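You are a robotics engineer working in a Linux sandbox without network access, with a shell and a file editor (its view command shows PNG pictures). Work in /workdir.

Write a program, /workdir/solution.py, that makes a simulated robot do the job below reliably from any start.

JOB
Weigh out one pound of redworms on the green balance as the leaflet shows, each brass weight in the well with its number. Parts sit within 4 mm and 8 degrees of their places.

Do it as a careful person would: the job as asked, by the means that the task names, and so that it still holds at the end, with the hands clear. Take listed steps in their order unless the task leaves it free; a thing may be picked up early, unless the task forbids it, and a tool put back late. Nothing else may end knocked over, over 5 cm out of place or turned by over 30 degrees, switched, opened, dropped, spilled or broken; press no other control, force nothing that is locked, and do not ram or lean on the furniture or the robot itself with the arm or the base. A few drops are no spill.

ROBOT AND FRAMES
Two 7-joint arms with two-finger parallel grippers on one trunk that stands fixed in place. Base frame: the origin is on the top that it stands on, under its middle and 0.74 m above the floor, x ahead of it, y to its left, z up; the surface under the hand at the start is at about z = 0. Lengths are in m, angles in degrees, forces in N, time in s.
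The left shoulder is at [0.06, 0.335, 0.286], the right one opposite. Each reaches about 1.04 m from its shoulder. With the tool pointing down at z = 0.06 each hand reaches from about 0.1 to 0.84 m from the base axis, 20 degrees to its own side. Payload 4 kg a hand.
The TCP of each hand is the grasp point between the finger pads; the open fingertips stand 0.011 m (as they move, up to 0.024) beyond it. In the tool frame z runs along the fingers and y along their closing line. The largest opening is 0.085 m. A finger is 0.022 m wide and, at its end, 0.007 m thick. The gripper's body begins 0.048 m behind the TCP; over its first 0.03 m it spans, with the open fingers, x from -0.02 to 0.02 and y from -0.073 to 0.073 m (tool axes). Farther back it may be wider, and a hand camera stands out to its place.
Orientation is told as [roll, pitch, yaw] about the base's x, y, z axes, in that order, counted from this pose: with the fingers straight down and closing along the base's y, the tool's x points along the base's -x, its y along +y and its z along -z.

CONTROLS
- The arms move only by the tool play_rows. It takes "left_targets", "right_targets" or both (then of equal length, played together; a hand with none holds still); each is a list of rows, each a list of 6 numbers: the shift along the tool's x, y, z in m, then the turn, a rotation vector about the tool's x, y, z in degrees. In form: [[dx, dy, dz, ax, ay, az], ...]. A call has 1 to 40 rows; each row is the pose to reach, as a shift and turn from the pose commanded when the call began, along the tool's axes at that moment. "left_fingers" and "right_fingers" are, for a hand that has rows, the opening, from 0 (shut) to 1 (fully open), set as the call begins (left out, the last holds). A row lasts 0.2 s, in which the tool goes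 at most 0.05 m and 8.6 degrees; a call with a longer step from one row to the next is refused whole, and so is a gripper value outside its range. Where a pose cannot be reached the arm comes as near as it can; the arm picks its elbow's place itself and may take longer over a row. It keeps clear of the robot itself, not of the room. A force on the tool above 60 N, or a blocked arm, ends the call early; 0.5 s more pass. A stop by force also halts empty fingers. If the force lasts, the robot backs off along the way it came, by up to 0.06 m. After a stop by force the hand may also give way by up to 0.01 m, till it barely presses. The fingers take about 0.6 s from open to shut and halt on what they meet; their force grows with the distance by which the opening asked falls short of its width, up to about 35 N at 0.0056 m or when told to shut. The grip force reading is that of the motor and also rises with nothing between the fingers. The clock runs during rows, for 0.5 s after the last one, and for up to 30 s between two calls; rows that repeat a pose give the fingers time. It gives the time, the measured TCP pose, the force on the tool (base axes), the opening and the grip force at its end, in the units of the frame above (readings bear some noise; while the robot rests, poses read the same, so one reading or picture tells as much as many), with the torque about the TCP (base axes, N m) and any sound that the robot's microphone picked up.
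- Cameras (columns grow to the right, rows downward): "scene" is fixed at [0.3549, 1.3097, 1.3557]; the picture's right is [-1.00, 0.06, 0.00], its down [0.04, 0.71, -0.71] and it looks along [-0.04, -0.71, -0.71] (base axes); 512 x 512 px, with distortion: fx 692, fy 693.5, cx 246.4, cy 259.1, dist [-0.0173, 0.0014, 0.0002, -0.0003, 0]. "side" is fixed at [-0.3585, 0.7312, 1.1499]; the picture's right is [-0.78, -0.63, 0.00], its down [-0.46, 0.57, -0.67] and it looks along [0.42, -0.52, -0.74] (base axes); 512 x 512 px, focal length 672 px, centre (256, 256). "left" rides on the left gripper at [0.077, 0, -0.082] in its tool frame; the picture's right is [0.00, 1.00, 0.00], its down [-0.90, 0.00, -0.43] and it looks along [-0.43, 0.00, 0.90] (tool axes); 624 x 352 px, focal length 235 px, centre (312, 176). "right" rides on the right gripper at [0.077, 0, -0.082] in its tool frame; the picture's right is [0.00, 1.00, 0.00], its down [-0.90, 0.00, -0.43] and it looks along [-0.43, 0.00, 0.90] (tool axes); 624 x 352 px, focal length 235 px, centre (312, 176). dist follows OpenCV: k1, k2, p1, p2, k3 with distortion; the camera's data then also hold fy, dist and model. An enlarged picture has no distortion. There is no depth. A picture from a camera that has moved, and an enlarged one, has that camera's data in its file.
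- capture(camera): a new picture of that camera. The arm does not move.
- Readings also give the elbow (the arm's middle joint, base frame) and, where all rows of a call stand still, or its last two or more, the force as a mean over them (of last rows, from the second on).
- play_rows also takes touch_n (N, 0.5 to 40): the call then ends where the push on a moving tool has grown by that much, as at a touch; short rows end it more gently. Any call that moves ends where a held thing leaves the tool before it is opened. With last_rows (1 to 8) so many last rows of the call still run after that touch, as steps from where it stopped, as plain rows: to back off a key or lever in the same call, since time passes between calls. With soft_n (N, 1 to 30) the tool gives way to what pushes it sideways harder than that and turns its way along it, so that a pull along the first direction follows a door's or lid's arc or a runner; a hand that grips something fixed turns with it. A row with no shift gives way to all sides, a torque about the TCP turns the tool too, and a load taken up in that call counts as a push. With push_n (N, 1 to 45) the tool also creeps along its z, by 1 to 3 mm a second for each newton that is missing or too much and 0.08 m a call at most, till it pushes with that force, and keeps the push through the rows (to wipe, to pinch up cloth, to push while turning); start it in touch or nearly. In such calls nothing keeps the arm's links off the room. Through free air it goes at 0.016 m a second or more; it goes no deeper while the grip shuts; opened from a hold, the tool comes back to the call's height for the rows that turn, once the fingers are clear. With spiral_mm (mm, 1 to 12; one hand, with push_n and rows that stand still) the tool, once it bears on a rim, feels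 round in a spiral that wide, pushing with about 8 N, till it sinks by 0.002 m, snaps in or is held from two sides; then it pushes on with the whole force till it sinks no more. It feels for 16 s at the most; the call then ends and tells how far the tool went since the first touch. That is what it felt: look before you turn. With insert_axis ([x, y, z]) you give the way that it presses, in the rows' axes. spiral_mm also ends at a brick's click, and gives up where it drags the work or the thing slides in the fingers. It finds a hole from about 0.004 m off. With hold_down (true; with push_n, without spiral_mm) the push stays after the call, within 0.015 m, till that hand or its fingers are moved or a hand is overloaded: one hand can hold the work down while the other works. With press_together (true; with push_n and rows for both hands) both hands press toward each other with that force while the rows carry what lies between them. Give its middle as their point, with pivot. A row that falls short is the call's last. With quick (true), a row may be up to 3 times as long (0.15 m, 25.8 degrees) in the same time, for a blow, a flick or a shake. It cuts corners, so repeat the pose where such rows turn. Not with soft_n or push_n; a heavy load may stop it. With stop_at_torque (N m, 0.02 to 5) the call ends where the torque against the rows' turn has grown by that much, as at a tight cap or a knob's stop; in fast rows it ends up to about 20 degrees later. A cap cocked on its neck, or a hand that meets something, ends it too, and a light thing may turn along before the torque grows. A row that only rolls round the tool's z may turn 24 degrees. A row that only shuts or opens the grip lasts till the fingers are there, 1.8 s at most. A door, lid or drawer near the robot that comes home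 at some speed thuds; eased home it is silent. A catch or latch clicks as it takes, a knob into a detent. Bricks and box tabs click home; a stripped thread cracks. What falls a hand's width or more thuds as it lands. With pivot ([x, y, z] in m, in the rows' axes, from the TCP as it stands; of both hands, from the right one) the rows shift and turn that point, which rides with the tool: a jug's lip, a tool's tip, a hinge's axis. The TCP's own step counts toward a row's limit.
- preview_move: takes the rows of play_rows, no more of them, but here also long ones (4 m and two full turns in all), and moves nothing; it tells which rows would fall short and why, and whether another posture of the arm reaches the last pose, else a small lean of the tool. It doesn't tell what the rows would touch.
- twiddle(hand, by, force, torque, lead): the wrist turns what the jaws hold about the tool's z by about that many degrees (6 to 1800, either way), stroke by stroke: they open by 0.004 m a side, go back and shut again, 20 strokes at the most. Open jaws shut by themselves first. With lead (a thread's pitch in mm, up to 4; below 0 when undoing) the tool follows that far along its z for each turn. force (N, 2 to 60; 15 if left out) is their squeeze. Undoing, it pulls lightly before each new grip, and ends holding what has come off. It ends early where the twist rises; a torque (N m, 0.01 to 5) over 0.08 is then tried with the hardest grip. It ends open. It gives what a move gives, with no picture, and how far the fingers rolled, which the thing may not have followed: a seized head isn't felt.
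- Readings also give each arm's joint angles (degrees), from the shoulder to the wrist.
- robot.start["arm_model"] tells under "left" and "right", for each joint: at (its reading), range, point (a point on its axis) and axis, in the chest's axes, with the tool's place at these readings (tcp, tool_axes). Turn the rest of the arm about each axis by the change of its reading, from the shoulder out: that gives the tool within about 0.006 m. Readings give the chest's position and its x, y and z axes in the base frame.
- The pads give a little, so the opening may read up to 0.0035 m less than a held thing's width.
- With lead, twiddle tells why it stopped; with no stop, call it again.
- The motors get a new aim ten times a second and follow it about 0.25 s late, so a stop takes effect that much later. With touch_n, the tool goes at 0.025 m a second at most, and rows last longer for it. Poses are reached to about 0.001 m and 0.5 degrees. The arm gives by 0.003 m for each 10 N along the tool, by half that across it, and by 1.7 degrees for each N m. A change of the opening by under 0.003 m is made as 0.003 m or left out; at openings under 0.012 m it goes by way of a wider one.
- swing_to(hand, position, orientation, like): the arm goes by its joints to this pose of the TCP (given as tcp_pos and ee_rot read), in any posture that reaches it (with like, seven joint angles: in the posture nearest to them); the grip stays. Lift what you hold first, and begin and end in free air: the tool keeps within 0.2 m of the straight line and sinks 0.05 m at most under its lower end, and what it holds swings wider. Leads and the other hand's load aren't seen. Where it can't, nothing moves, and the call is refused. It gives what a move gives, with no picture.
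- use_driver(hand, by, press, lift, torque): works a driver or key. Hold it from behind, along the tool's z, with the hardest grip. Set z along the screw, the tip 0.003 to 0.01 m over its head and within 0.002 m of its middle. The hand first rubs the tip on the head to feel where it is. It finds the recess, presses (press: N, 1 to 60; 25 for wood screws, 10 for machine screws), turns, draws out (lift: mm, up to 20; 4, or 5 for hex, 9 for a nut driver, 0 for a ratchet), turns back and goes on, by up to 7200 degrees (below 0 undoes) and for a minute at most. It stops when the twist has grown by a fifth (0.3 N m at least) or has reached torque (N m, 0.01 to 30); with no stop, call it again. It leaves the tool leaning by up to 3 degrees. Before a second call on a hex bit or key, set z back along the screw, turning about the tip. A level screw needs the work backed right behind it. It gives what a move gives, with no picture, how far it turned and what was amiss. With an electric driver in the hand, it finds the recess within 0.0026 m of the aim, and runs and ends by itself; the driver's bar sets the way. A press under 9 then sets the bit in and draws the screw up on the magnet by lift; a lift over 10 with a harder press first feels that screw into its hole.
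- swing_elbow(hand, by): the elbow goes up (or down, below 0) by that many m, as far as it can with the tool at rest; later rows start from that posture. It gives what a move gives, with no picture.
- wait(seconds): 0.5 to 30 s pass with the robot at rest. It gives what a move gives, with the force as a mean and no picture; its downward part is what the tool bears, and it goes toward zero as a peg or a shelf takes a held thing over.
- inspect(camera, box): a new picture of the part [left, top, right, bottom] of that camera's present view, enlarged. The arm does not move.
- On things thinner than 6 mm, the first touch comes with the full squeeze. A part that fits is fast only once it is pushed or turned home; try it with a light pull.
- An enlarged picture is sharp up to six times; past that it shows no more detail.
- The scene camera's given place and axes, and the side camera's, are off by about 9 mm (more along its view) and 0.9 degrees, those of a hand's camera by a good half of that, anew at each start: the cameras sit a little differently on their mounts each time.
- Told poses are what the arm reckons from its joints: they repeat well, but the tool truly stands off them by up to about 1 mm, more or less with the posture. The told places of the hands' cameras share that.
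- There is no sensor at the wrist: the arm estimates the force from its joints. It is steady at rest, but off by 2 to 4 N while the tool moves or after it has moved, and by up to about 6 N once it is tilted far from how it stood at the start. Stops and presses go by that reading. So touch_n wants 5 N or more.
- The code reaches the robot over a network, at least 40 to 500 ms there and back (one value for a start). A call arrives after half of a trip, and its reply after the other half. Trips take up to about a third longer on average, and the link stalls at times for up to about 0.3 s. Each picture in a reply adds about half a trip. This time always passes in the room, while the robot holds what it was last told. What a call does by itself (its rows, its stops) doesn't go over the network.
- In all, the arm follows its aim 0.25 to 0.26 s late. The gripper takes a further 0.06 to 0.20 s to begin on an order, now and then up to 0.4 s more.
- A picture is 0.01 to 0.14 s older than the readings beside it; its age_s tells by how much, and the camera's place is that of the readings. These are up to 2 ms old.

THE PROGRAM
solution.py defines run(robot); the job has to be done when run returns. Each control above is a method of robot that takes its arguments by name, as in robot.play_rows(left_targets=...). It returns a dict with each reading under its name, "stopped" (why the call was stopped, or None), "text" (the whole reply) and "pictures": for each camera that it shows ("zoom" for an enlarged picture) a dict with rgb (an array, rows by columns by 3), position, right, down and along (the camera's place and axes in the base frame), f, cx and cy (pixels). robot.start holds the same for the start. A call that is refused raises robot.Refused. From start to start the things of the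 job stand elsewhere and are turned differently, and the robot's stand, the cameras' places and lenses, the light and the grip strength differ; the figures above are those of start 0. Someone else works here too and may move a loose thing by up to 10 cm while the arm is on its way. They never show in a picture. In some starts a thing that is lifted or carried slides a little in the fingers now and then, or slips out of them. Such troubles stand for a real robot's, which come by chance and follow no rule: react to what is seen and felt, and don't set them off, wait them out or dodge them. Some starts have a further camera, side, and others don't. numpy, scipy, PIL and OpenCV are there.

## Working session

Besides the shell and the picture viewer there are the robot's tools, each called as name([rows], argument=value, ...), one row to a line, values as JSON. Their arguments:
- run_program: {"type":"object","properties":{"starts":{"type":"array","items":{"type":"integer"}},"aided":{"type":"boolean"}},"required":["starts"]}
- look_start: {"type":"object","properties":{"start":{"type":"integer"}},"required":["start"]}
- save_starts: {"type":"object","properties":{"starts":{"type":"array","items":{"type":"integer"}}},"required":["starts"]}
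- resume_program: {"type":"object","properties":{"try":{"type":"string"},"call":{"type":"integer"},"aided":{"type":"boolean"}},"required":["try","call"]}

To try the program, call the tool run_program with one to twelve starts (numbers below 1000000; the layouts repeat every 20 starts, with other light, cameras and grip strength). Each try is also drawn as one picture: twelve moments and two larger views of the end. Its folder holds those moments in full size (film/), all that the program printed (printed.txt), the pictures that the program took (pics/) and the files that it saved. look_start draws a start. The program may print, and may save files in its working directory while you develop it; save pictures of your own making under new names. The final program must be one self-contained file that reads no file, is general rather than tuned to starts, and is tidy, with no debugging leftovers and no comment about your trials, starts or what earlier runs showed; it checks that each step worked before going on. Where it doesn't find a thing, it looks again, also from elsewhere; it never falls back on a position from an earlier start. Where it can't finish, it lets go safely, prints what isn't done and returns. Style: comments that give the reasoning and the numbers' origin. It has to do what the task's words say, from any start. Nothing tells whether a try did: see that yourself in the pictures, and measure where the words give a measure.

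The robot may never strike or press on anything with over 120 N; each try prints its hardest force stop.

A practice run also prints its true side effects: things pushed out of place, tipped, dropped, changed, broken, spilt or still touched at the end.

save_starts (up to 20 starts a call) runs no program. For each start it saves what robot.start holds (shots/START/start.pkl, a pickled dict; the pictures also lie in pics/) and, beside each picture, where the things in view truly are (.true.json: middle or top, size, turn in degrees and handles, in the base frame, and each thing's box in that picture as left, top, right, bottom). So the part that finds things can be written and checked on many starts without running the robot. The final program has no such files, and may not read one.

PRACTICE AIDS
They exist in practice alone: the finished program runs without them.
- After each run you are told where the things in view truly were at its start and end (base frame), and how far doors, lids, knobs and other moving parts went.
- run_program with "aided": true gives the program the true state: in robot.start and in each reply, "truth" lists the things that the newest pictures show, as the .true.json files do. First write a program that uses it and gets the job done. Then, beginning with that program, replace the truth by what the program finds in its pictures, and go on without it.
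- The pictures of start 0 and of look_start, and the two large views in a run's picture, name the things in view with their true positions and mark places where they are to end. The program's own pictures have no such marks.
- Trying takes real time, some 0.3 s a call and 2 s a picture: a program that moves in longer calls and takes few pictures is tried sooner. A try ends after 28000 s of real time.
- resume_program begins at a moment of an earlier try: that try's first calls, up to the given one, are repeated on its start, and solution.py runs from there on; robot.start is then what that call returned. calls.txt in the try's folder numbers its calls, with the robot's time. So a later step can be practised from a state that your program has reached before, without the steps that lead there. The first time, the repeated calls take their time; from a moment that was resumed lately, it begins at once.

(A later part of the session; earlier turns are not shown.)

```bash
cd /workdir; cat src/50_arm.py src/55_look.py
```

```text
# ----------------------------------------------------------------------------
# An arm: its state, its clearance and its moves
# ----------------------------------------------------------------------------
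class Setback(Exception):
    """A move or step did not go as planned. doubted: things that may not be where they were believed to be."""

    def __init__(self, reason, *doubted):
        super().__init__(reason)
        self.doubted = doubted


class Arm:
    TRANSIT = 0.02  # clearance asked of a swing, whose way is known less well than that of rows

    def __init__(self, robot, name, chain, room):
        self.robot, self.name, self.chain, self.room = robot, name, chain, room
        self.camera, self.other = Camera(robot.start, name), None
        self.lag = np.eye(4)  # from the pose that the last picture told to the one that was asked
        self.held, self.grip = None, None  # the thing in the fingers, and its pose in the tool frame
        self.read(robot.start)

    def read(self, reply, aim=None):
        """Readings bear noise of about 0.4 mm, so a pose that was reached is kept as it was asked."""
        self.q = np.array(reply[self.name + "_joint angles"])
        self.width = reply[self.name + "_width"]
        self.force = np.array(reply[self.name + "_contact_force"])
        self.pose = tool_pose(reply, self.name)
        miss = twist(inv(aim) @ self.pose) if aim is not None else np.ones(6)
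        reached = not reply["stopped"] and np.linalg.norm(miss[:3]) < 0.004 and np.linalg.norm(miss[3:]) < 0.03
        if reached:
            self.pose = aim
        if self.held:
            self.held.pose = self.pose @ self.grip
            if self.width < 0.004:  # the thinnest part of anything is a weight's neck, 9 mm
                lost, self.held = self.held, None
                raise Setback(f"the {lost.shape.name} slipped out of the fingers", lost)
        return reached

    def look(self, thing=None, spare=0.0):
        """A picture from the hand's camera, enlarged to the thing and that much round it."""
        picture = None
        if thing:
            seen = carry(inv(self.pose @ self.camera.mount), thing.shell)
            depth = np.maximum(seen[:, 2:], 0.02)
            uv, margin = seen[:, :2] / depth * self.camera.f + self.camera.centre, spare * self.camera.f / depth
            corners = np.clip([(uv - margin).min(0), (uv + margin).max(0)], 0, self.camera.size).astype(int)
            part = (corners[1] - corners[0]) / self.camera.size
            if part.min() > 0.02 and part.max() < 0.9:
                picture = self.robot.inspect(camera=self.name, box=corners.ravel().tolist())["pictures"]["zoom"]
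        view = View(self.camera, picture or self.robot.capture(camera=self.name)["pictures"][self.name], self.width)
        self.lag = inv(view.tool) @ self.pose
        return view

    # -- clearance ------------------------------------------------------------
    def balls(self):
        balls = hand_balls(round(self.width, 3))
        if self.held:
            balls = np.r_[balls, np.c_[carry(self.grip, self.held.shape.shell), np.zeros(len(self.held.shape.shell))]]
        return balls

    def hand_gap(self, poses, balls, skip=(), floor=0.0):
        return self.room.gap(spread(poses, balls), balls[:, 3], [self.held, *skip], floor=floor)

    def body(self, q, balls):
        """Centres and radii of the large balls of hand and arm."""
        tool, points, _ = self.chain.forward(q)
        links, radii = link_balls(points)
        large = np.r_[balls[balls[:, 3] > 0.02], [[0, 0, -0.035, 0.08]]]
        return np.concatenate([links, spread(tool, large)], 1), np.r_[radii, large[:, 3]]

    def arm_gap(self, q, balls):
        """Clearance of the links from the room, and of links and hand from the rest of the robot."""
        mine, radii = self.body(q, balls)
        gap = self.room.gap(mine[:, :10], radii[:10], [self.held], columns=False)
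        theirs, their_radii = self.other.body(self.other.q[None], self.other.balls())
        theirs = np.r_[theirs[0], self.other.chain.shoulder - [0 * Z, 0.1 * Z, 0.2 * Z]]
        their_radii = np.r_[their_radii, 0.07, 0.05, 0.05]
        apart = np.linalg.norm(mine[:, :, None] - theirs, axis=3) - radii[:, None] - their_radii
        own = np.concatenate([np.tile(self.chain.shoulder, (len(q), 1, 1)), mine[:, :3]], 1)
        folded = np.linalg.norm(mine[:, 9:, None] - own[:, None], axis=3) - radii[9:, None] - 0.06
        return np.minimum(gap, np.minimum(apart.min((1, 2)), folded.min((1, 2))) - Room.SELF_MARGIN)

    def gap(self, q, floor=0.0):
        balls = self.balls()
        return np.minimum(self.hand_gap(self.chain.forward(q)[0], balls, floor=floor), self.arm_gap(q, balls))

    def effort(self, q, start=None):
        """A cost for reaching postures: travel, a swivelled elbow, a straight wrist, near limits."""
        travel = np.abs(q - (self.q if start is None else start)) @ [1, 1, 0.7, 0.7, 0.5, 0.5, 0.4]
        return (travel / 400 + np.abs(q[:, 2]) / 150 + np.maximum(25 - np.abs(q[:, 5]), 0) / 25
                + np.maximum(12 - self.chain.slack(q), 0) / 12)

    # -- ways through free air ------------------------------------------------
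    def clear_between(self, a, b, need, floor=0.0):
        q = np.linspace(a, b, 2 + int(np.abs(b - a).max() / 1.5))
        return self.gap(q[::6], floor).min() >= need and self.gap(q, floor).min() >= need

    def raised(self, q, height):
        """The postures that lift the tool from q, leaning it upright on the way if need be."""
        pose = self.chain.pose(q)
        outward = unit((pose[:3, 3] - self.chain.shoulder) * [1, 1, 0])
        for away in (0, 0.5, 1):
            up, reached = self.chain.follow([q], (rigid(height * (Z + away * outward)) @ pose)[None], 6)
            if reached[0] and self.chain.slack(up)[0] > 1:
                return up[0]
        return q

    def route(self, goal):
        """Postures to swing through to the goal: straight if free, else over the top, else round."""
        start = self.q
        needs = np.minimum(self.gap(np.array([start, goal])), self.TRANSIT) - 0.001
        # If an end is in a narrow place, the way to it may be as narrow, but only if no wider one is found.
        for need in dict.fromkeys([self.TRANSIT - 0.001, max(needs.min(), 0.002)]):
            for h0, h1 in ((0, 0), (0.05, 0), (0, 0.05), (0.06, 0.06), (0.12, 0.04), (0.04, 0.12),
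                           (0.12, 0.12), (0.2, 0.1), (0.1, 0.2), (0.2, 0.2)):
                a = self.raised(start, h0) if h0 else start
                b = self.raised(goal, h1) if h1 else goal
                if (self.clear_between(a, b, need, self.room.travel + self.TRANSIT - need)
                        and self.clear_between(start, a, needs[0]) and self.clear_between(b, goal, needs[1])):
                    return [a, b, goal]
        return self.detour(start, goal, needs)

    def detour(self, start, goal, needs):
        """Grows a tree of free swings from each end, through random postures, until they meet."""
        rng = np.random.default_rng(0)
        trees = [[[start]], [[goal]]]
        low, high = np.minimum(start, goal) - 35, np.maximum(start, goal) + 35
        for turn in range(400):
            side = turn % 2
            aim = np.clip(rng.uniform(low, high), *(self.chain.range + [3, -3]).T)
            way = min(trees[side], key=lambda w: np.abs(w[-1] - aim).sum())
            aim = way[-1] + (aim - way[-1]) * rng.uniform(0.15, 0.7)
            if self.gap(aim[None], self.room.travel)[0] < self.TRANSIT or not self.clear_between(way[-1], aim, needs[side]):
                continue
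            trees[side].append(way + [aim])
            back = min(trees[1 - side], key=lambda w: np.abs(w[-1] - aim).sum())
            if self.clear_between(aim, back[-1], needs[1 - side]):
                way = way + [aim] + back[::-1]
                return (way[::-1] if side else way)[1:]
        raise Setback(f"no free way for the {self.name} arm")

    def reaches(self, goal):
        try:
            return bool(self.route(goal))
        except Setback:
            return False

    def go(self, goal, pose=None):
        """Swings to a posture; pose is the exact one that it stands for."""
        way = self.route(goal)
        for i, q in enumerate(way):
            # Swings of at most 70 degrees stay near the straight line, as swing_to demands.
            # The last joint only spins the tool.
            span = np.abs(q - self.q) * [1, 1, 1, 1, 1, 1, 0.4]
            last = i == len(way) - 1
            if not last and (np.abs(q - self.q).max() < 1 or np.array_equal(q, goal)):
                continue
            stops = np.linspace(self.q, q, 2 + int(span.max() / 70))[1:]
            for k, stop in enumerate(stops):
                exact = last and pose is not None and k == len(stops) - 1
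                self.swing(stop, pose if exact else self.chain.pose(stop))

    def visit(self, poses):
        """Goes to the easiest of the poses that is free. Tells whether there was one."""
        q, index = self.chain.solve(np.array(poses))
        free = np.flatnonzero(self.gap(q) > 0.01) if len(q) else []
        if len(free):
            best = free[(self.effort(q[free]) + index[free]).argmin()]
            self.go(q[best], poses[index[best]])
        return len(free) > 0

    def park(self):
        """Out of the other arm's way: to its own side, as far as the wall allows, and well above the bench."""
        side = np.sign(self.chain.shoulder[1])
        spot = np.array([0.3, max(0.55 * side, self.room.y_min + 0.14), 0.34])
        if np.linalg.norm(self.pose[:3, 3] - spot) > 0.01:
            if not self.visit([rigid(spot) @ spin(Z, side * yaw) @ FINGERS_DOWN for yaw in (170, 130, 90)]):
                raise Setback(f"no room to park the {self.name} arm")

    def swing(self, q, pose):
        turn = Rotation.from_matrix((pose @ FINGERS_DOWN)[:3, :3]).as_euler("xyz", degrees=True)
        try:
            reply = self.robot.swing_to(hand=self.name, position=pose[:3, 3].tolist(),
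                                        orientation=turn.tolist(), like=q.tolist())
        except self.robot.Refused:
            between = np.linspace(self.q, q, 3 + int(np.abs(q - self.q).max() / 10))[1:-1]
            if not self.move([*self.chain.forward(between)[0], pose], step=0.03):
                raise Setback(f"the {self.name} arm could not swing there")
            return
        if not self.read(reply, pose):
            raise Setback(f"the {self.name} arm stopped on its way: {reply['stopped']}")

    # -- straight moves -------------------------------------------------------
    def rows(self, poses, step):
        rows, at = [], self.pose
        for pose in poses:
            change = twist(inv(at) @ pose)
            n = int(max(np.linalg.norm(change[:3]) / step, np.degrees(np.linalg.norm(change[3:])) / 6)) + 1
            rows += [twist(inv(self.pose) @ blend(at, pose, k / n)) for k in range(1, n + 1)]
            at = pose
        return [[*row[:3].tolist(), *np.degrees(row[3:]).tolist()] for row in rows]

    def move(self, poses, step=0.012, **options):
        """Straight lines through the poses, step metres a row. Tells whether it got there."""
        rows = self.rows(poses, step)
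        if len(rows) > 40:
            half = len(poses) // 2
            first = poses[:half] if half else [blend(self.pose, poses[0], 0.5)]
            return self.move(first, step, **options) and self.move(poses[half:], step, **options)
        return self.read(self.robot.play_rows(**{self.name + "_targets": rows}, **options), poses[-1])

    def set_fingers(self, width):
        """Five rows at rest give the fingers their 0.6 s and the delay before they begin."""
        reply = self.robot.play_rows(**{self.name + "_targets": [[0] * 6] * 5,
                                        self.name + "_fingers": float(np.clip(width / FULL_OPENING, 0, 1))})
        self.read(reply, self.pose)

    def open(self):
        """Opens the fingers wide, out of the camera's view, after rising as far as that takes."""
        if self.width < FULL_OPENING - 0.005:
            for up in (0, 0.03, 0.06, 0.1):
                pose = shifted(self.pose, 0, up)
                if self.hand_gap(pose[None], hand_balls(FULL_OPENING))[0] > 0.005:
                    break
            if up:
                self.move([pose])
            self.set_fingers(FULL_OPENING)


# ----------------------------------------------------------------------------
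# Where to look from
# ----------------------------------------------------------------------------
def survey_poses(side, turn):
    """Poses from which a hand's camera sees its half of the bench from all round. Each turn gives others."""
    stations = [(0.37, 0.30, -15, 0), (0.35, 0, 90, 10), (0.36, 0.12, 140, 0), (0.33, 0.35, 180, 0), (0.33, 0.55, 150, 10)]
    aside = 0.05 * np.sign(turn) * np.array([np.cos(2 * turn), np.sin(2 * turn), 0])
    return [rigid(aside + [x, side * y, 0.32]) @ spin(Z, side * (yaw + 50 * turn)) @ spin(Y, pitch) @ FINGERS_DOWN
            for x, y, yaw, pitch in stations]


def viewpoints(arm, thing, slant, unlike, farther=0.0):
    """Postures from which the arm's camera sees the thing well, the best first.

    slant: the wanted angle of the line of sight from the vertical. unlike: camera poses to differ from.
    """
    mount, poses, cost = arm.camera.mount, [], []
    ranges = 0.21 + 0.9 * thing.shape.radius + farther + np.array([0, 0.04, 0.08])
    for yaw, pitch, roll in product(range(0, 360, 15), (-30, -15, 0, 15, 30), (-25, 0, 25)):
        tool = spin(Z, yaw) @ spin(Y, pitch) @ spin(X, roll) @ FINGERS_DOWN
        camera = tool @ mount
        sight = camera[:3, :3] @ unit(Z - 0.15 * Y)  # a little above the picture's centre, clear of the fingers
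        off = abs(angle(sight, -Z) - slant)
        if off < 25:
            alike = sum(max(0, 1 - np.linalg.norm(twist(inv(c) @ camera)[3:]) / 1.6)
                        + max(0, 1 - angle(sight, thing.middle - c[:3, 3]) / 50) for c in unlike)
            for k, reach in enumerate(ranges):
                poses.append(rigid(thing.middle - reach * sight - camera[:3, 3]) @ tool)
                cost.append(off / 25 + 0.2 * k + abs(roll) / 100 + abs(pitch) / 150 + 1.5 * alike)
    poses, cost = np.array(poses), np.array(cost)
    q, index = arm.chain.solve(poses, (0, -30, 30))
    cost = cost[index] + arm.effort(q)
    blockers, own = arm.room.blockers([thing]), finger_solids(arm.width)
    shell = thing.shell[::max(1, len(thing.shape.shell) // 40)] + 0.003 * Z  # a little up, off what it stands on
    found = []
    for batch in np.array_split(np.argsort(cost), len(cost) // 40 + 1):
        if len(batch) == 0 or (found and cost[batch[0]] > min(c for c, _ in found)):
            break
        for i in batch[arm.gap(q[batch], arm.room.travel) >= Arm.TRANSIT]:
            tool = poses[index[i]]
            lost = hidden(blockers, (tool @ mount)[:3, 3], shell)
            lost |= hidden(own, mount[:3, 3], carry(inv(tool), shell), -0.003)
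            seen = carry(inv(tool @ mount), shell)
            lost |= (np.abs(seen[:, :2]) / seen[:, 2:] * arm.camera.f > 0.47 * arm.camera.size).any(1)
            found.append((cost[i] + 5 * lost.mean(), i))
    return [q[i] for _, i in sorted(found)[:4]]
```

```bash
cd /workdir; cat src/60_fit.py src/65_search.py
```

```text
# ----------------------------------------------------------------------------
# Fitting a shape's edges to pictures
# ----------------------------------------------------------------------------
# A shape that is truly there shows 0.65 to 0.95 of its edges; chance matches give about 0.4.
FOUND, SURE = 0.5, 0.78


def doubt(across, up, lean, turn, frame=np.eye(4)):
    """How far a pose may be off: the matrix that takes six unit errors to a twist in the thing's frame.

    across, up: metres along x and y, and along z. lean, turn: degrees about these. across and lean
    may be pairs. The axes are those of frame, which is told in the thing's.
    """
    spans = np.r_[np.broadcast_to(across, 2), up, np.radians(np.r_[np.broadcast_to(lean, 2), turn])] + 1e-5
    r = frame[:3, :3]
    return np.block([[r, np.cross(np.eye(3), frame[:3, 3]) @ r], [0 * r, r]]) * spans


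def visible_edges(thing, view, blockers):
    """The thing's edge points that the view can show, in the thing's frame."""
    eye = carry(inv(thing.pose), view.eye)
    edges = thing.shape.edges(eye)
    points = carry(thing.pose, edges[:, :3])
    keep = view.inside(view.project(points), 4) & ~hidden(thing.shape.solids, eye, edges[:, :3], 0.0003)
    keep[keep] = ~hidden(view.fingers + blockers, view.eye, points[keep], -0.001)
    return edges[keep]


def project_edges(view, pose, edges):
    """Each edge point's pixel place, and the direction across the edge there, toward the thing's axis."""
    uv = view.project(carry(pose, edges[:, :3]))
    along = unit(view.project(carry(pose, edges[:, :3] + 1e-4 * edges[:, 3:])) - uv)
    across, inward = along[:, ::-1] * [1, -1], view.project(carry(pose, edges[:, :3] * Z)) - uv
    return uv, across * np.where((across * inward).sum(1, keepdims=True) < 0, -1, 1)


def nearest_edges(view, thing, edges, reach):
    """Searches across each edge point for a step in colour, within about reach pixels.

    Returns the direction across, the step's offset in pixels and how sure it is, from 0 to 1.
    A change of hue counts more than one of brightness, which may be a shadow's.
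    """
    uv, across = project_edges(view, thing.pose, edges)
    # Worms are 2 mm thick; a mean over twice that along the edge blurs them and keeps the cup.
    stride = max(1, round(0.0009 * view.scale(thing.middle))) if thing.shape.clear else 1
    n = int(2.5 * reach) + 2 + stride
    steps = np.arange(-n, n + 1)
    places = uv[:, None] + steps[:, None] * across[:, None]
    along = stride * across[:, None, ::-1] * [-1, 1]
    profile = sample(view.rgb, np.clip([places + k * along for k in (-3, -1, 1, 3)], 0, view.size - 1)).mean(0)
    change, middle = (profile[:, 2:] - profile[:, :-2]) / 2, profile[:, 1:-1] + 10
    bright = (change * unit(middle)).sum(2)
    slope = np.sqrt(bright ** 2 + 6 * np.maximum((change ** 2).sum(2) - bright ** 2, 0))
    a, b, c = slope[:, :-2], slope[:, 1:-1], slope[:, 2:]
    offset = steps[2:-2] + np.clip(0.5 * (a - c) / np.minimum(a - 2 * b + c, -1e-6), -0.5, 0.5)
    contrast = b / (middle[:, 1:-1].mean(2) + 20)
    sure = ((b >= a) & (b > c)) * contrast ** 2 / (contrast ** 2 + 0.05 ** 2)
    if thing.shape.clear:
        # The outline of a clear wall is fainter than the worms behind it, and not red.
        # Its near rim is where the milky wall ends and the bare, redder worms begin.
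        redness = np.log(middle[..., 0] / middle[..., 1]) - view.camera.cast[0]
        outline = ramp(-redness[:, :-2], -P['o1'], -P['o0']) * ramp(-redness[:, 2:], -P['i1'], -P['i0']) * np.maximum(1, P['faint'] - 15 * contrast)
        rise = cv2.filter2D(redness, -1, np.sign(np.arange(-stride - 1, stride + 2))[None] / (stride + 1),
                            borderType=cv2.BORDER_REPLICATE)
        near_rim = thing.shape.near_rim(carry(inv(thing.pose), view.eye), edges[:, :3])
        sure = sure * np.where(near_rim[:, None], 1.3 * ramp(rise[:, 1:-1], 0.06, 0.25), outline)
    best = (sure * np.exp(-0.5 * (offset / reach) ** 2)).argmax(1)
    rows = np.arange(len(uv))
    return across, offset[rows, best], sure[rows, best]


def fit(sights, doubts, reach, blockers=lambda thing: [], calibrate=False):
    """Moves things until their edges lie on those in the pictures (robust Gauss-Newton).

    sights: pairs of a thing and a view of it. doubts: a doubt() for each thing. reach: how far off
    the edges may be at first, in metres. Each view's pose may give a little, and with calibrate
    the cameras' mounts do too. Returns the share of the visible edges that were found.
    """
    views = list(dict.fromkeys(view for _, view in sights))
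    cameras = list(dict.fromkeys(view.camera for view in views)) if calibrate else []
    # With one view, its own error is left in the thing's pose, as a hand that moves on from there needs it.
    loose = views if len(views) > 1 else []
    for view in views:
        view.error = np.eye(4)
    owners = [*doubts, *loose, *cameras]
    slot = {owner: np.arange(6 * i, 6 * i + 6) for i, owner in enumerate(owners)}
    to_units = block_diag(*(np.linalg.inv(doubts[o] if o in doubts else np.diag(o.DOUBT)) for o in owners))
    stiffness = to_units.T @ to_units
    first = {thing: thing.pose for thing in doubts}
    for stage, share in enumerate((1, 1, 0.7, 0.5, 0.35, 0.25, 0.15, 0.1, 0, 0)):
        if stage in (0, 7):
            edges = [visible_edges(thing, view, blockers(thing)) for thing, view in sights]
        moved = np.concatenate([twist(inv(first[o]) @ o.pose if o in doubts else o.error) for o in owners])
        matrix, pull, found = stiffness.copy(), -stiffness @ moved, []
        for (thing, view), points in zip(sights, edges):
            if len(points) < 6:
                continue
            scale = view.scale(thing.middle)
            # In the end edges are held to 0.25 mm, the shapes' own accuracy, or to a pixel.
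            close = max(1.0, 0.00025 * scale)
            width = max(close, share * reach * scale)
            across, offset, sure = nearest_edges(view, thing, points, width)
            found += list(ramp(sure, 0.1, 0.5) * np.exp(-0.5 * (offset / close) ** 2))
            # How each offset changes with a twist of the thing, and with one of the camera.
            local = inv(view.pose) @ thing.pose
            seen = carry(local, points[:, :3])
            rate = np.c_[across, -(across * seen[:, :2]).sum(1) / seen[:, 2]] * view.f / seen[:, 2:]
            own = rate @ local[:3, :3]
            blocks = [(thing, np.c_[own, np.cross(points[:, :3], own)])]
            blocks += [(o, -np.c_[rate, np.cross(seen, rate)]) for o in (view, view.camera) if o in slot]
            index = np.concatenate([slot[o] for o, _ in blocks])
            jac = np.concatenate([block for _, block in blocks], 1)
            # Neighbouring points share their errors, so a sight counts as 60 points at the most.
            weight = sure / (1 + (offset / width) ** 2) ** 2 / (0.4 * width) ** 2 * min(1, 60 / len(points))
            matrix[np.ix_(index, index)] += jac.T @ (jac * weight[:, None])
            pull[index] += jac.T @ (weight * offset)
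        step = np.linalg.solve(matrix, pull)
        for owner in owners:
            change = rigid(*step[slot[owner]].reshape(2, 3))
            if owner in doubts:
                owner.pose = owner.pose @ change
            else:
                owner.error = owner.error @ change
    return sum(found) / max(len(found), 20)  # a handful of points proves nothing


def best_fit(guesses, views, doubts, reach, blockers):
    """Fits each guess and returns the best: (share of its edges found, thing)."""
    shares = [fit([(guess, view) for view in views], {guess: doubts}, reach, lambda _: blockers) for guess in guesses]
    return max(shares), guesses[int(np.argmax(shares))]


def refined(thing, views, doubts, blockers):
    """The best fit about the thing's pose: (share of its edges found, thing).

    Reflections and edges that run side by side can hold a fit in a wrong place, so it is begun
    from several poses; one that ends far from the expected pose must fit that much better.
    """
    def attempt(pose, errors, slack, reach):
        start = Thing(thing.shape, pose @ rigid(*(doubts @ errors).reshape(2, 3)))
        share, fitted = best_fit([start], views, slack * doubts, reach, blockers)
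        surprise = np.linalg.solve(doubts, twist(inv(thing.pose) @ fitted.pose))
        return share - 0.04 * np.log1p(surprise @ surprise / 2), share, fitted

    tries = [attempt(thing.pose, np.zeros(6), *how) for how in ((0.2, 0.001), (1, 0.003))]
    if max(share for _, share, _ in tries) < SURE:
        leans = [(0, 0, 0, r * np.cos(a + r), r * np.sin(a + r), 0) for r in (1.2, 2.4) for a in np.arange(6) * np.pi / 3]
        tries += [attempt(thing.pose, errors, 1, 0.003) for errors in [*leans, *(1.5 * np.eye(3, 6)), *(-1.5 * np.eye(3, 6))]]
    best = max(tries, key=itemgetter(0))
    nudges = np.random.default_rng(0).normal(0, 0.4, (3, 6))
    return max([best] + [attempt(best[2].pose, errors, 0.7, 0.0015) for errors in nudges], key=itemgetter(0))[1:]


# ----------------------------------------------------------------------------
# Searching pictures for things whose pose is not known
# ----------------------------------------------------------------------------
def search_face(shape, views, frame, xs, ys, turns, known=()):
    """Slides and turns a shape's face in its own plane to where the pictures show its edges.

    frame: the shape's pose at no shift. xs, ys: the spans of shift. Returns (score, pose).
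    The pictures are laid on that plane, where edges that truly lie in it coincide. An edge's
    direction is kept as a complex number with the angle doubled, so its sign does not matter.
    """
    cell = 0.002
    edges = shape.creases
    points, along = carry(inv(shape.face), edges[:, :3]), edges[:, 3:] @ shape.face[:3, :3]
    flat = np.abs(points[:, 2]) < 0.001
    points, along = points[flat, :2] @ [1, 1j], along[flat, :2] @ [1, 1j]
    n = int(np.abs(points).max() / cell) + 2
    gx, gy = (np.arange(round(a / cell) - n, round(b / cell) + n + 1) * cell for a, b in (xs, ys))
    plane = frame @ shape.face
    grid = carry(plane, np.dstack([*np.meshgrid(gx, gy), np.zeros((len(gy), len(gx)))]))
    field, tint, count = np.zeros(grid.shape[:2], complex), 0.0, np.full(grid.shape[:2], 0.5)
    for view in views:
        uv = view.project(grid)
        free = cv2.erode(sample(view.free(known, False), uv), np.ones((5, 5)))
        if not free.any():
            continue
        flat_rgb = np.log(sample(cv2.GaussianBlur(view.rgb, (0, 0), max(0.5, view.f / 1000)), uv) + 15)
        slope = cv2.Sobel(flat_rgb, -1, 0, 1) - 1j * cv2.Sobel(flat_rgb, -1, 1, 0)
        doubled = (slope ** 2).mean(2)
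        field = field + free * doubled / (np.abs(doubled) + 0.3 ** 2)
        tint, count = tint + free * sample(view.colour(shape.tint), uv), count + free
    field = cv2.GaussianBlur(np.dstack([field.real / count, field.imag / count, tint / count]), (0, 0), 1.3)
    best = (-1, frame)
    for turn in turns:
        turning = np.exp(1j * np.radians(turn))
        ij = np.round(np.c_[(points * turning).real, (points * turning).imag] / cell).astype(np.int32) + n
        doubled = (along * turning) ** 2 / len(points)
        kernel = np.zeros((2 * n + 1, 2 * n + 1, 3))
        cv2.fillConvexPoly(kernel, cv2.convexHull(ij), (0, 0, 1))
        kernel *= 0.15 / kernel.sum()  # the colour inside only tips the scale
        np.add.at(kernel, (ij[:, 1], ij[:, 0]), np.c_[doubled.real, doubled.imag, 0 * doubled.real])
        score = cv2.matchTemplate(field.astype(np.float32), kernel.astype(np.float32), cv2.TM_CCORR)
        i, j = np.unravel_index(score.argmax(), score.shape)
        if score[i, j] > best[0]:
            best = (float(score[i, j]), plane @ rigid((gx[j + n], gy[i + n], 0)) @ spin(Z, turn) @ inv(shape.face))
    return best


def likeliest_spot(colour, views, known, allowed):
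    """Where the pictures agree most on a patch of that colour: (score, point).

    allowed(points) tells where to consider. The heights cover the bench and the balance.
    """
    cell, radius = 0.004, {"brass": 0.011, "red": 0.024}[colour]
    xy = np.dstack(np.meshgrid(np.arange(-0.06, 0.74, cell), np.arange(-0.8, 0.9, cell)))
    best = (0.0, None)
    for level, z in enumerate(radius * 1.7 + np.array([0, 0.02, 0.05, 0.09])):
        grid = np.dstack([xy, np.full(xy.shape[:2], z)])
        hits, count = 0.0, 0.8
        for view in views:
            uv, free = view.project(grid), view.free(known)
            hits, count = hits + sample(view.colour(colour) * free, uv), count + sample(free, uv)
        score = cv2.GaussianBlur(hits / count, (0, 0), 0.6 * radius / cell) * (1 - 0.1 * level)
        peaks = (score == cv2.dilate(score, np.ones((5, 5)))) & (score > best[0]) & (score > 0.02)
        points, score = grid[peaks], score[peaks] * allowed(grid[peaks])
        if len(points) and score.max() > best[0]:
            best = (float(score.max()), points[score.argmax()])
    return best


def attitudes():
    """Turns that point a thing's axis every way, about 22 degrees apart."""
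    return [spin(Z, a) @ spin(Y, t) for t in (0, 20, 45, 70, 95, 120, 150, 180)
            for a in np.linspace(0, 360, int(18 * np.sin(np.radians(t))) + 1, endpoint=False)]


def search_round(shapes, views, middle, known, span):
    """Poses within span of middle whose outlines cover most of the colour, the best first.

    Returns (gain, thing) pairs; the gain is the area of colour covered less that of what is not.
    """
    cell = max(shape.radius for shape in shapes) / 20
    steps = np.arange(-span, span + cell, 1.5 * cell)
    middles = middle + np.stack(np.meshgrid(steps, steps, steps), -1).reshape(-1, 3)
    n, frames = 26, []
    for view in views:
        zoom = 1 / (cell * view.scale(middle))
        size = tuple(np.round(view.size * zoom).astype(int))
        colour = view.colour(shapes[0].colour)
        # A glint is white whatever it lies on, so it counts neither way.
        free = view.free(known) * np.maximum(colour, ramp(-view.rgb.min(2), -235, -215))
        colour, free = (cv2.resize(a, size, interpolation=cv2.INTER_AREA) for a in (colour * free, free))
        # Each outline is slid over the picture by way of the spectra.
        padded = [cv2.getOptimalDFTSize(side + 2 * n) for side in colour.shape]
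        spectra = np.fft.rfft2([colour, free], padded)
        frames.append((view, zoom, spectra, padded, (view.project(middles) + 0.5) * zoom - 0.5 + n))
    found = []
    for shape, turn in product(shapes, attitudes()):
        pose = rigid(middle) @ turn @ rigid(-shape.middle)
        gain = 0.0
        for view, zoom, spectra, padded, places in frames:
            def drawn(parts):
                kernel = np.zeros((2 * n + 1, 2 * n + 1), np.float32)
                for points in parts:
                    uv = (view.project(carry(pose, points.reshape(-1, 3))) - view.project(middle)) * zoom + n
                    cv2.fillConvexPoly(kernel, cv2.convexHull(np.round(8 * uv).astype(np.int32)), 1, shift=3)
                return cv2.blur(kernel, (3, 3)) ** 2  # takes back the half pixel that drawing adds
            reward = drawn(shape.coloured)
            cost = 0.5 * reward
            if shape.clear:
                # A cup's wall mirrors the bench when seen aslant; its top is all red, its foot grey.
                foot, top = (drawn([disc]) for disc in shape.coloured[0])
                slant = angle(view.eye - middle, pose[:3, 2])
                top, foot = top * (slant < 75), foot * (slant > 105)
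                reward, cost = reward + top - 1.5 * foot, 0.25 * (reward - foot) + 0.8 * top
            kernels = np.array([reward, -cost], np.float32)[:, ::-1, ::-1]
            gains = np.fft.irfft2((spectra * np.fft.rfft2(kernels, padded)).sum(0), padded)
            gain = gain + sample(gains, places) * cell ** 2 / len(views)
        # Nothing sinks into the bench.
        gain[middles[:, 2] - middle[2] + carry(pose, shape.shell)[:, 2].min() < -0.004] = -1
        found.append((float(gain.max()), Thing(shape, rigid(middles[gain.argmax()] - middle) @ pose)))
    return sorted(found, key=itemgetter(0), reverse=True)


def identify_round(shapes, views, middle, known, span):
    """The weight or cup near middle, fitted: (share of its edges found, thing)."""
    ranked = [thing for _, thing in search_round(shapes, views, middle, known, span)]
    # Outlines alone tell little of which end is the top, so the best is also tried the other way round.
    best = ranked[0]
    guesses = ranked[:6] + [Thing(best.shape, best.pose @ turned_about(np.eye(4), best.shape.middle, spin(X, 180)))]
    blockers = [solid for thing in known for solid in thing.solids]
    _, best = best_fit(guesses, views, doubt(0.005, 0.005, 15, 0), 0.003, blockers)
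    return refined(best, views, doubt(0.003, 0.003, 7, 0, rigid(best.shape.middle)), blockers)


def identify_flat(thing, views, blockers):
    """A tray or the balance, fitted from a rough pose: (share of its edges found, thing).

    Its outline leaves open which way round it stands, how a tray leans and how the beam tips.
    """
    shape, pose = thing.shape, thing.pose
    if isinstance(shape, Balance):
        doubts = doubt(0.006, 0.001, 0, 3)
        guesses = [Thing(s, pose @ spin(Z, turn)) for s in (BALANCE, *TIPPED) for turn in (0, 180)]
    else:
        doubts = doubt(0.006, 0.006, 5, 3)
        leans = [np.eye(4)] + [spin(Z, a) @ spin(Y, 9) @ spin(Z, -a) for a in range(0, 360, 60)]
        guesses = [Thing(shape, pose @ shape.face @ lean @ inv(shape.face)) for lean in leans]
        pose = best_fit(guesses, views, doubts, 0.006, blockers)[1].pose
        guesses = [Thing(shape, pose @ spin(Z, turn)) for turn in range(0, 360, 90 * len(shape.turns))]
    return refined(best_fit(guesses, views, doubts, 0.004, blockers)[1], views, doubts / 2, blockers)


def calibrate(things, views, reach):
    """Fits the cameras' mounts, along with flat things that are seen from many sides."""
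    def blockers(thing):
        return [solid for other in things if other is not thing and other.shape is not BOARD for solid in other.solids]

    doubts = {t: doubt(0.01, 0.004, 4, 4) if isinstance(t.shape, Tray) else doubt(0.01, 0, 0, 4) for t in things}
    sights = [(thing, view) for thing in things for view in views if view.inside(view.project(thing.shell)).any()]
    return fit(sights, doubts, reach, blockers, calibrate=True)
```

```bash
cd /workdir; cat src/70_scene.py src/75_plan.py
```

```text
# ----------------------------------------------------------------------------
# What is on the bench
# ----------------------------------------------------------------------------
# Where a shape belongs: on which other, and where in that one's frame.
Place = namedtuple("Place", "shape carrier x y")
# The leaflet's steps 2 to 5; in step 1 the balance only stands there.
STEPS = [[Place(PLATE, BALANCE, -Balance.ARM, 0)],
         [Place(HOLDER, BALANCE, Balance.ARM, 0)],
         [Place(shape, PLATE, x, y) for shape, (x, y, _) in zip((EIGHT, FOUR, TWO, TWO), PLATE.wells)],
         [Place(CUP, HOLDER, x, y) for x, y, _ in HOLDER.wells]]
PLACES = [place for step in STEPS for place in step]
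WANTED = {BALANCE: 1, HOLDER: 1, PLATE: 1, CUP: 4, EIGHT: 1, FOUR: 1, TWO: 2}


class Scene:
    """The things that have been found, and the looking that keeps them up to date."""

    def __init__(self, robot):
        chains = {hand: Chain(robot.start, hand) for hand in HANDS}
        self.room = Room([chain.shoulder for chain in chains.values()])
        self.arms = left, right = [Arm(robot, hand, chains[hand], self.room) for hand in HANDS]
        left.other, right.other = right, left
        self.things, self.floor = self.room.things, []

    # -- what is known --------------------------------------------------------
    def all(self, shape):
        return [thing for thing in self.things if thing.shape.name == shape.name]

    def missing(self):
        return [shape for shape, count in WANTED.items() if len(self.all(shape)) < count]

    def seat(self, place):
        """The pose in which a thing sits in its place. The pans stay level however the beam tips."""
        carrier, = self.all(place.carrier)
        seat = carrier.pose @ carrier.shape.seat(place.x, place.y)
        return seat @ aligned(Z, seat[2, :3])

    def sits(self, thing, place):
        """Within the job's 4 mm and 8 degrees. A pan may have moved up or down since it was seen."""
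        if thing.shape is not place.shape or not self.all(place.carrier):
            return False
        off = inv(self.seat(place)) @ thing.pose
        turn = min(abs((heading(off) - t + 180) % 360 - 180) for t in thing.shape.turns)
        if thing.shape.round:
            return np.hypot(*off[:2, 3]) < 0.0035 and abs(off[2, 3]) < 0.0035 and tilt(off) < 4.5
        # On the pan's rim a tray would stand 8 mm high, or lean by 4 degrees.
        return np.hypot(*off[:2, 3]) < 0.0035 and thing.pose[2, 3] < Balance.RIM - 0.003 and tilt(off) < 2 and turn < 4

    def filled(self, place):
        return any(self.sits(thing, place) for thing in self.things)

    def loose(self, shape):
        return [thing for thing in self.all(shape) if not any(self.sits(thing, place) for place in PLACES)]

    def riders(self, carrier):
        """What sits on the carrier, and on that."""
        first = [thing for thing in self.things for place in PLACES
                 if place.carrier.name == carrier.shape.name and self.sits(thing, place)]
        return first + [rider for thing in first for rider in self.riders(thing)]

    def forget(self, thing):
        if thing in self.things:
            for gone in [thing] + self.riders(thing):
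                self.things.remove(gone)

    def settle(self, thing):
        """A thing within a few millimetres of the bench or a board rests on it."""
        if thing.shape.round and tilt(thing.pose) < 3:
            thing.pose = thing.pose @ aligned(Z, thing.pose[2, :3])
        under = [solid for board in self.all(BOARD) for solid in board.solids]
        gap = min([thing.shell[:, 2].min()] + [distance(solid, thing.shell).min() for solid in under])
        if abs(gap) < 0.004:
            thing.pose = rigid(-gap * Z) @ thing.pose

    # -- taking pictures ------------------------------------------------------
    def nearest_arms(self, thing):
        return sorted(self.arms, key=lambda arm: np.linalg.norm(arm.chain.shoulder - thing.middle))

    def survey(self, turn):
        views = []
        for arm in self.arms:
            arm.other.park()
            for pose in survey_poses(np.sign(arm.chain.shoulder[1]), turn):
                if arm.visit([pose]):
                    views.append(arm.look())
        return views

    def close_views(self, thing, slants, spare, earlier=(), arms=None, farther=0.0):
        """Enlarged pictures of a thing from different sides, one for each slant, as far as they can be had."""
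        views = []
        for arm in arms or self.nearest_arms(thing):
            for slant in slants[len(views):]:
                arm.other.park()
                for q in viewpoints(arm, thing, slant, [view.pose for view in [*earlier, *views]], farther):
                    if arm.reaches(q):
                        arm.go(q)
                        views.append(arm.look(thing, spare))
                        break
        return views

    def refit(self, thing, views, doubts):
        """Brings a thing's pose up to date. Tells whether it was found where it was expected."""
        shapes = (BALANCE, *TIPPED) if isinstance(thing.shape, Balance) else (thing.shape,)
        blockers, riders = self.room.blockers([thing]), self.riders(thing)
        _, best = best_fit([Thing(shape, thing.pose) for shape in shapes], views, doubts, 0.003, blockers)
        share, best = polished(best, views, doubts, blockers, 1)
        if share >= FOUND:
            for rider in riders:
                rider.pose = best.pose @ inv(thing.pose) @ rider.pose
            thing.shape, thing.pose = best.shape, best.pose
        return share >= FOUND

    # -- finding things -------------------------------------------------------
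    def first_look(self):
        """Finds the room's bounds and the things in it, and learns how the cameras sit."""
        views = []
        for turn in range(3):
            views += self.survey(turn)
            for arm in self.arms:
                arm.camera.balance_white([view for view in views if view.camera is arm.camera])
            # The leaflet stands at the back of the bench and faces the robot.
            score, pose = max((search_face(LEAFLET, views, rigid(x * X), (0, 0), (-0.3, 0.4), [0])
                               for x in np.arange(0.54, 0.8, 0.012)), key=itemgetter(0))
            leaflet = Thing(LEAFLET, pose)
            self.things[:] = [leaflet]
            balance = self.rough(BALANCE, views) if score > 0.14 else None
            if balance:
                break
        else:
            raise Setback("the leaflet and the balance were not found")
        self.room.set_bounds(leaflet)
        self.floor = [Thing(FLOOR, leaflet.pose)]
        self.things.append(balance)
        for _ in range(2):
            score, pose = search_face(BOARD, views, np.eye(4), (0.2, 0.55), self.room.span, range(-30, 31, 2), self.things)
            if score > 0.17:
                self.things.append(Thing(BOARD, pose))
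        calibrate(self.things[1:], views, 0.012)
        self.room.travel = 0.078
        close = [view for arm in self.arms[::-1] for view in self.close_views(balance, (35, 35, 15), 0.015, arms=[arm])]
        calibrate(self.things[1:], views + close, 0.005)
        self.things.remove(balance)
        self.accept(*identify_flat(balance, close, []))
        for shape in (HOLDER, PLATE):
            close += self.find_flat(shape, views)
        calibrate(self.things[1:], views + close, 0.003)
        for thing in self.all(HOLDER) + self.all(PLATE):
            self.settle(thing)
        self.find_missing(views)

    def accept(self, share, thing):
        if share >= FOUND:
            self.settle(thing)
            self.things.append(thing)
        return share >= FOUND

    def rough(self, shape, views):
        """Where the pictures suggest that the balance or a tray is, if anywhere."""
        if shape is BALANCE:
            heights, turns, xs = [0], range(0, 360, 4), (0.1, 0.6)
        else:  # on a board or the bench, or already in a pan
            heights, turns, xs = [0.007, Balance.FLOOR], range(0, 90, 5), (0.03, 0.68)
        known = [thing for thing in self.things if thing.shape is LEAFLET or isinstance(thing.shape, Tray)]
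        score, pose = max((search_face(shape, views, rigid(z * Z), xs, self.room.span, turns,
                                       known + (self.all(BALANCE) if z < 0.05 else [])) for z in heights),
                          key=itemgetter(0))
        return Thing(shape, pose) if score > 0.18 else None

    def find_flat(self, shape, views):
        """Looks closely at the likeliest place of the balance or a tray. Returns the pictures that show it."""
        guess = self.rough(shape, views)
        close = self.close_views(guess, (35, 30), 0.025) if guess else []
        return close if close and self.accept(*identify_flat(guess, close, self.room.blockers())) else []

    def find_round(self, colour, views):
        """Looks closely at patches of the colour that nothing known explains, until no such thing is missing."""
        shapes, barren = [shape for shape in WANTED if shape.colour == colour], []

        def allowed(points):
            good = (np.abs(points[:, 1] - np.mean(self.room.span)) < 0.7) & (points[:, 0] < self.room.x_max)
            for point in barren:
                good &= np.linalg.norm(points[:, :2] - point[:2], axis=1) > 0.025
            return good

        for _ in range(8):
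            if not set(shapes) & set(self.missing()):
                return
            known = self.things + self.floor
            score, point = likeliest_spot(colour, views, known, allowed)
            if score < 0.12:
                return
            # The patch gives the thing's middle to about 2 cm. A doubtful fit earns one more picture.
            guess, close = Thing(shapes[0], rigid(point - shapes[0].middle)), []
            share, span = 0, 0.01 + 0.45 * guess.shape.radius
            for slants in ((35, 35), (25,)):
                close += self.close_views(guess, slants, span + 0.008, close) if share < 0.65 else []
                if share < 0.65 and len(close) > 1:
                    share, thing = identify_round(shapes, close, point, known, span)
            if share >= FOUND and len(self.all(thing.shape)) == WANTED[thing.shape]:
                for moved in self.loose(thing.shape):  # one too many: an earlier one must have been moved
                    self.forget(moved)
            if share < FOUND or not self.accept(share, thing):
                barren.append(point)

    def find_missing(self, views):
        for shape in (BALANCE, HOLDER, PLATE):
            if shape in self.missing():
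                self.find_flat(shape, views)
        for colour in ("red", "brass"):
            self.find_round(colour, views)

    def search(self, last_seen):
        """Looks for what is missing: round where it was last seen, then all over the bench, from two sets of poses."""
        for thing in last_seen:
            if self.missing():
                below = Thing(thing.shape, rigid(thing.middle * [1, 1, 0]))
                self.find_missing(self.close_views(below, (30, 30, 15), 1.0, farther=0.08))
        for turn in range(2):
            if self.missing():
                self.find_missing(self.survey(turn))


# ----------------------------------------------------------------------------
# Choosing how to take a thing and how to set it down
# ----------------------------------------------------------------------------
BACK = 0.07    # the hand comes and goes this far along its own z
RISE = 0.015   # a thing first goes straight up by this much: past a well's rim or a board's edge
HOVER = 0.08   # and comes straight down from this high: above the cups that are already there
TIGHT = 0.001  # the least clearance that is planned with
STEEPEST = 76  # degrees from the vertical; beyond that the wrist comes down on the bench
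SPARE = (0.014, 0.007)  # how much wider than the thing the fingers open: at ease, or in a tight spot

# pose: the tool's, in the thing's frame. width: that of the thing between the pads.
Hold = namedtuple("Hold", "cost pose width")
# goal: the thing's pose when set down. q: the posture above it. final: that is its place, not a stop on the way.
Stow = namedtuple("Stow", "cost goal q final")
Plan = namedtuple("Plan", "cost arm thing place hold opening q stow")


def crowding(gap):
    """A cost for little clearance. From 8 mm on there is none."""
    return np.where(gap < TIGHT, np.inf, 2 * (1 - np.minimum(gap, 0.008) / 0.008) ** 2)


def lean_of(poses):
    """Degrees by which the fingers point away from straight down."""
    return np.degrees(np.arccos(np.clip(-poses[..., 2, 2], -1, 1)))


def pinches(shape, low, high, width, lean):
    """Pad positions on one round stretch at one lean: (cost, reach past the axis, depth below the top, pose).

    The pads touch the stretch along a line; the longer that is, the less the thing can swivel.
    """
    tip, axis = fingertip(width), np.linspace(low, high, 60)[:, None] * Z
    # The axis crosses the pad's middle line at this height on the thing, this far behind the tips.
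    for height, behind in product(np.arange(low - 0.006, high, 0.0015),
                                  np.r_[-3:7, 8, 11, 15, 20] / 1000 if lean else (0,)):
        pose = rigid(height * Z) @ spin(Y, lean) @ FINGERS_DOWN @ rigid((behind - tip) * Z)
        x, _, z = carry(inv(pose), axis).T
        length = (high - low) * np.mean((abs(x) < PAD_HALF - 0.0015) & (z < tip - 0.002) & (z > tip - 0.034))
        corners = carry(pose, [(-PAD_HALF, 0, tip), (PAD_HALF, 0, tip)])
        past, deep = (-np.sign(lean) * corners[:, 0]).max(), shape.shell[:, 2].max() - corners[:, 2].min()
        cost = 1.5 * max(0, 1 - length / min(high - low, 0.024)) + 0.25 * (lean / 45) ** 2 + 10 * deep
        if length >= 0.004:
            # While the tips stay well short of the thing's far side, their reach is no matter.
            yield cost, max(past, width / 2 - 0.006), deep, pose


@lru_cache(maxsize=None)
def holds(shape):
    """Ways to pinch a shape across its axis, up to a spin about that axis."""
    found = []
    for (low, high, width), lean in product(shape.grips, range(-135, 136, 15) if shape.round else range(-30, 31, 15)):
        balls, kept = hand_balls(round(width + 0.006, 3)), []
        for cost, past, deep, pose in sorted(pinches(shape, low, high, width, lean), key=lambda row: row[0]):
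            # A worse hold is worth having only if it takes up clearly less room than the better ones.
            if any(c <= cost and p < past + 0.0009 and d < deep + 0.003 for c, p, d in kept):
                continue
            # The fingers must pass the rest of the thing, if possible even when they go 2 or 4 mm too deep.
            centres = spread(np.array([shifted(pose, back) for back in (-0.004, -0.002, 0, 0.01, 0.02, 0.04)]), balls)
            gaps = np.min([distance(solid, centres) - balls[:, 3] for solid in shape.solids], (0, 2))
            if gaps[2:].min() > 0.0015:
                cost += 0.4 * np.sum(gaps[:2] <= 0.0015)
                if not any(c <= cost and p < past + 0.0009 and d < deep + 0.003 for c, p, d in kept):
                    kept.append((cost, past, deep))
                    found.append(Hold(cost, pose, width))
    return found


def stances(arm, poses, sweeps, away, skip):
    """For each tool pose, a cost and the posture from which the arm comes to it.

    sweeps: (opening, back, up) for each stage at which the hand must be clear. away: (back, up)
    of the poses that the arm must reach as well; the posture is that of the first of them.
    """
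    gap, costs, postures = np.full(len(poses), AMPLE), np.full(len(poses), np.inf), np.zeros((len(poses), 7))
    for width, back, up in sweeps:
        live = np.flatnonzero(gap >= TIGHT)
        if len(live):
            gap[live] = np.minimum(gap[live], arm.hand_gap(shifted(poses[live], back, up), hand_balls(round(width, 3)), skip))
    live = np.flatnonzero(gap >= TIGHT)
    q, index = arm.chain.solve(poses[live]) if len(live) else (None, live)
    if len(index):
        index = live[index]
        cost = crowding(gap[index]) + 0.5 * (lean_of(poses[index]) / 45) ** 2
        room = np.full(len(q), AMPLE)
        for back, up in [(0, 0), *away[::-1]]:
            ready, reached = arm.chain.follow(q, shifted(poses[index], back, up))
            cost[~reached | (arm.chain.slack(ready) < 2)] = np.inf
            room = np.minimum(room, arm.arm_gap(ready, hand_balls(0.04)))
        # The links, and the hand where a swing leaves it, want more room than the fingers do.
        room = np.minimum(room, arm.hand_gap(shifted(poses[index], back, up), hand_balls(0.04), skip))
        cost += crowding((room - 0.005) / 2) + 0.5 * (arm.effort(q) + arm.effort(ready, q))
        for i in np.argsort(-cost):
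            costs[index[i]], postures[index[i]] = cost[i], ready[i]
    return costs, postures


def load_gap(room, thing, poses, skip):
    """The clearance of a thing at each of the poses from all but the things to skip and the bench."""
    points = spread(poses, np.c_[thing.shape.shell])
    return room.gap(points, np.zeros(points.shape[1]), [thing, *skip], floor=-1)


def free_spots(scene, arm, thing):
    """Flat, open places within the arm's easy reach, on a board or on the bare bench."""
    points = np.array([(x, y, 0) for x in np.arange(0.2, 0.56, 0.02) for y in np.arange(*scene.room.span, 0.02)])
    reach = np.linalg.norm((points - arm.chain.shoulder)[:, :2], axis=1)
    good = (reach > 0.27) & (reach < 0.6)
    for board in scene.all(BOARD):
        outside = (np.abs(carry(inv(board.pose), points)[:, :2]) - Board.HALF).max(1)
        good &= np.abs(outside) > thing.shape.radius + 0.01
        points[outside < 0, 2] = Board.THICK
    shells = [other.shell for other in scene.things if other is not thing and other.shape is not BOARD]
    clear = np.min([np.linalg.norm(points[:, None, :2] - shell[:, :2], axis=2).min(1) for shell in shells], 0)
    walls = np.min([points[:, 1] - scene.room.y_min, scene.room.y_max - points[:, 1], scene.room.x_max - points[:, 0]], 0)
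    merit = (np.minimum(clear - thing.shape.radius, 0.08) + 0.3 * np.minimum(walls, 0.3) - 0.3 * np.abs(reach - 0.42)
             - 0.03 * np.linalg.norm(points - thing.middle, axis=1))
    merit[~good | (clear < thing.shape.radius + 0.015)] = -np.inf
    spots = []
    while len(spots) < 3 and np.isfinite(merit.max()):
        spots.append(points[merit.argmax()])
        merit[np.linalg.norm(points - spots[-1], axis=1) < 0.08] = -np.inf
    return spots


def destinations(scene, arm, thing, place):
    """(costs, poses, final): the thing's place; else upright at a free spot; else there as it lies."""
    found = []
    if place:
        seat = scene.seat(place)
        way = np.array([shifted(seat, 0, up) for up in np.linspace(0.01, HOVER, 5)])
        if load_gap(scene.room, thing, way, scene.all(place.carrier)).min() > 0:
            found.append((np.zeros(1), np.array([seat @ spin(Z, turn) for turn in thing.shape.turns]), True))
    stops = np.array([rigid(spot) @ spin(Z, turn) for spot in free_spots(scene, arm, thing) for turn in range(0, 360, 30)])
    if len(stops):
        found.append((np.full(1, 1.6), stops, False))
    if len(stops) and tilt(thing.pose) > 45:
        lying = rigid(-thing.middle) @ thing.pose
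        lying = rigid(-carry(lying, thing.shape.shell)[:, 2].min() * Z) @ lying
        # It must then lie so that the hand can come at it from its top end, 55 degrees off the vertical.
        top = np.degrees(np.arctan2(lying[1, 2], lying[0, 2]))
        again = stops @ rigid(0.03 * Z) @ spin(Z, top) @ spin(Y, 55) @ FINGERS_DOWN
        costs, _ = stances(arm, again, [(FULL_OPENING, BACK, 0), (0.05, 0, 0)], [(BACK, 0)], [thing])
        found.append((5 + np.minimum(costs, 4), stops @ lying, False))
    return found


def best_stow(arm, thing, hold, ends, worst=np.inf):
    """The best way to set down a thing that is held like this, if one costs less than worst."""
    best = None
    sweeps = [(hold.width, 0, up) for up in (0, 0.012, 0.025, 0.045, HOVER)]
    sweeps += [(hold.width + SPARE[1], back, 0) for back in (0, 0.02, 0.04, BACK)]
    for extra, goals, final in ends:
        if extra.min() < worst and lean_of(goals @ hold.pose).min() < STEEPEST:
            costs, postures = stances(arm, goals @ hold.pose, sweeps, [(0, HOVER), (BACK, 0)], [thing])
            # A leaning hand sees and feels less well; a close fit is better made after a new grip.
            costs += extra + final * (lean_of(hold.pose) / 45) ** 2
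            i = costs.argmin()
            if costs[i] < worst:
                worst, best = costs[i], Stow(costs[i], goals[i], postures[i], final)
    return best


def plan_move(scene, arm, thing, place):
    """The best way for this arm to bring the thing to its place or nearer to that, or None."""
    if thing.shape.round and tilt(thing.pose) > 3:  # so that one of the spins closes the fingers level
        thing.pose = thing.pose @ spin(Z, np.degrees(np.arctan2(thing.pose[2, 1], thing.pose[2, 0])))
    table, spins = holds(thing.shape), np.array([spin(Z, turn) for turn in range(0, 360, 15)])
    poses = np.array([thing.pose @ spins @ hold.pose for hold in table])
    ends, best = destinations(scene, arm, thing, place), None
    touching = min(0.001, load_gap(scene.room, thing, thing.pose[None], scene.all(BOARD))[0]) - 0.001
    least = np.array([hold.cost for hold in table]) + 0.5 * (lean_of(poses).min(1) / 45) ** 2
    for row in np.argsort(least):
        hold, worst = table[row], best.cost if best else np.inf
        if least[row] + 0.7 > worst:  # what the postures cost at the very least, as a rule
            break
        grasps = poses[row][lean_of(poses[row]) < STEEPEST]
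        if not len(grasps):
            continue
        lifted = np.min([load_gap(scene.room, thing, shifted(grasps, back, RISE) @ np.linalg.inv(grasps) @ thing.pose,
                                  scene.all(BOARD)) for back in (0, 0.02, 0.04, BACK)], 0)
        grasps, stows = grasps[lifted >= touching], {}
        for extra, spare in zip((0, 0.8), SPARE):
            sweeps = [(hold.width, 0, 0), *((hold.width + spare, back, 0) for back in (0, 0.01, 0.022, 0.04)),
                      (FULL_OPENING, BACK, 0), (hold.width, 0, RISE), (hold.width, 0.035, RISE)]
            costs, postures = stances(arm, grasps, sweeps, [(BACK, 0), (BACK, RISE)], [thing])
            costs += hold.cost + extra
            # A round thing may be set down with any spin, so how it was taken up does not matter to that.
            for i in np.argsort(costs)[:1 if thing.shape.round else None]:
                if costs[i] >= worst:
                    break
                taken = hold._replace(pose=inv(thing.pose) @ grasps[i])
                stow = best_stow(arm, thing, taken, ends, worst - costs[i])
                if stow:
                    worst = costs[i] + stow.cost
                    best = Plan(worst, arm, thing, place, taken, hold.width + spare, postures[i], stow)
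            if len(grasps) == 0 or costs.min() < hold.cost + 1.3:
                break
    return best


def choose(scene, places):
    """The plan to carry out next. Wells nearest the dial go first, while there is room round them."""
    dial = carry(scene.all(BALANCE)[0].pose, 0.012 * Y)
    places = sorted((place for place in places if scene.all(place.carrier)),
                    key=lambda place: np.linalg.norm((scene.seat(place)[:3, 3] - dial)[:2]))
    jobs = [(thing, place) for shape in dict.fromkeys(place.shape for place in places)
            for place in [next(place for place in places if place.shape is shape)] for thing in scene.loose(shape)]
    # What lies on the balance is in the way, so it goes first; what stands near an arm's foot goes last.
    jobs.sort(key=lambda job: -min(np.linalg.norm((job[0].middle - arm.chain.shoulder)[:2]) for arm in scene.arms)
              - (job[0].middle[2] > 0.08))
    best = None
    for rank in (0, 1):
        for thing, place in jobs:
            arm = scene.nearest_arms(thing)[rank]
            arm.other.park()
            plan = plan_move(scene, arm, thing, place)
            if plan and (not best or plan.cost + 1.5 * rank < best.cost):
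                best = plan._replace(cost=plan.cost + 1.5 * rank)
            if best and best.cost < 3:
                return best
        if best and best.cost < 8:
            return best
    return best
```

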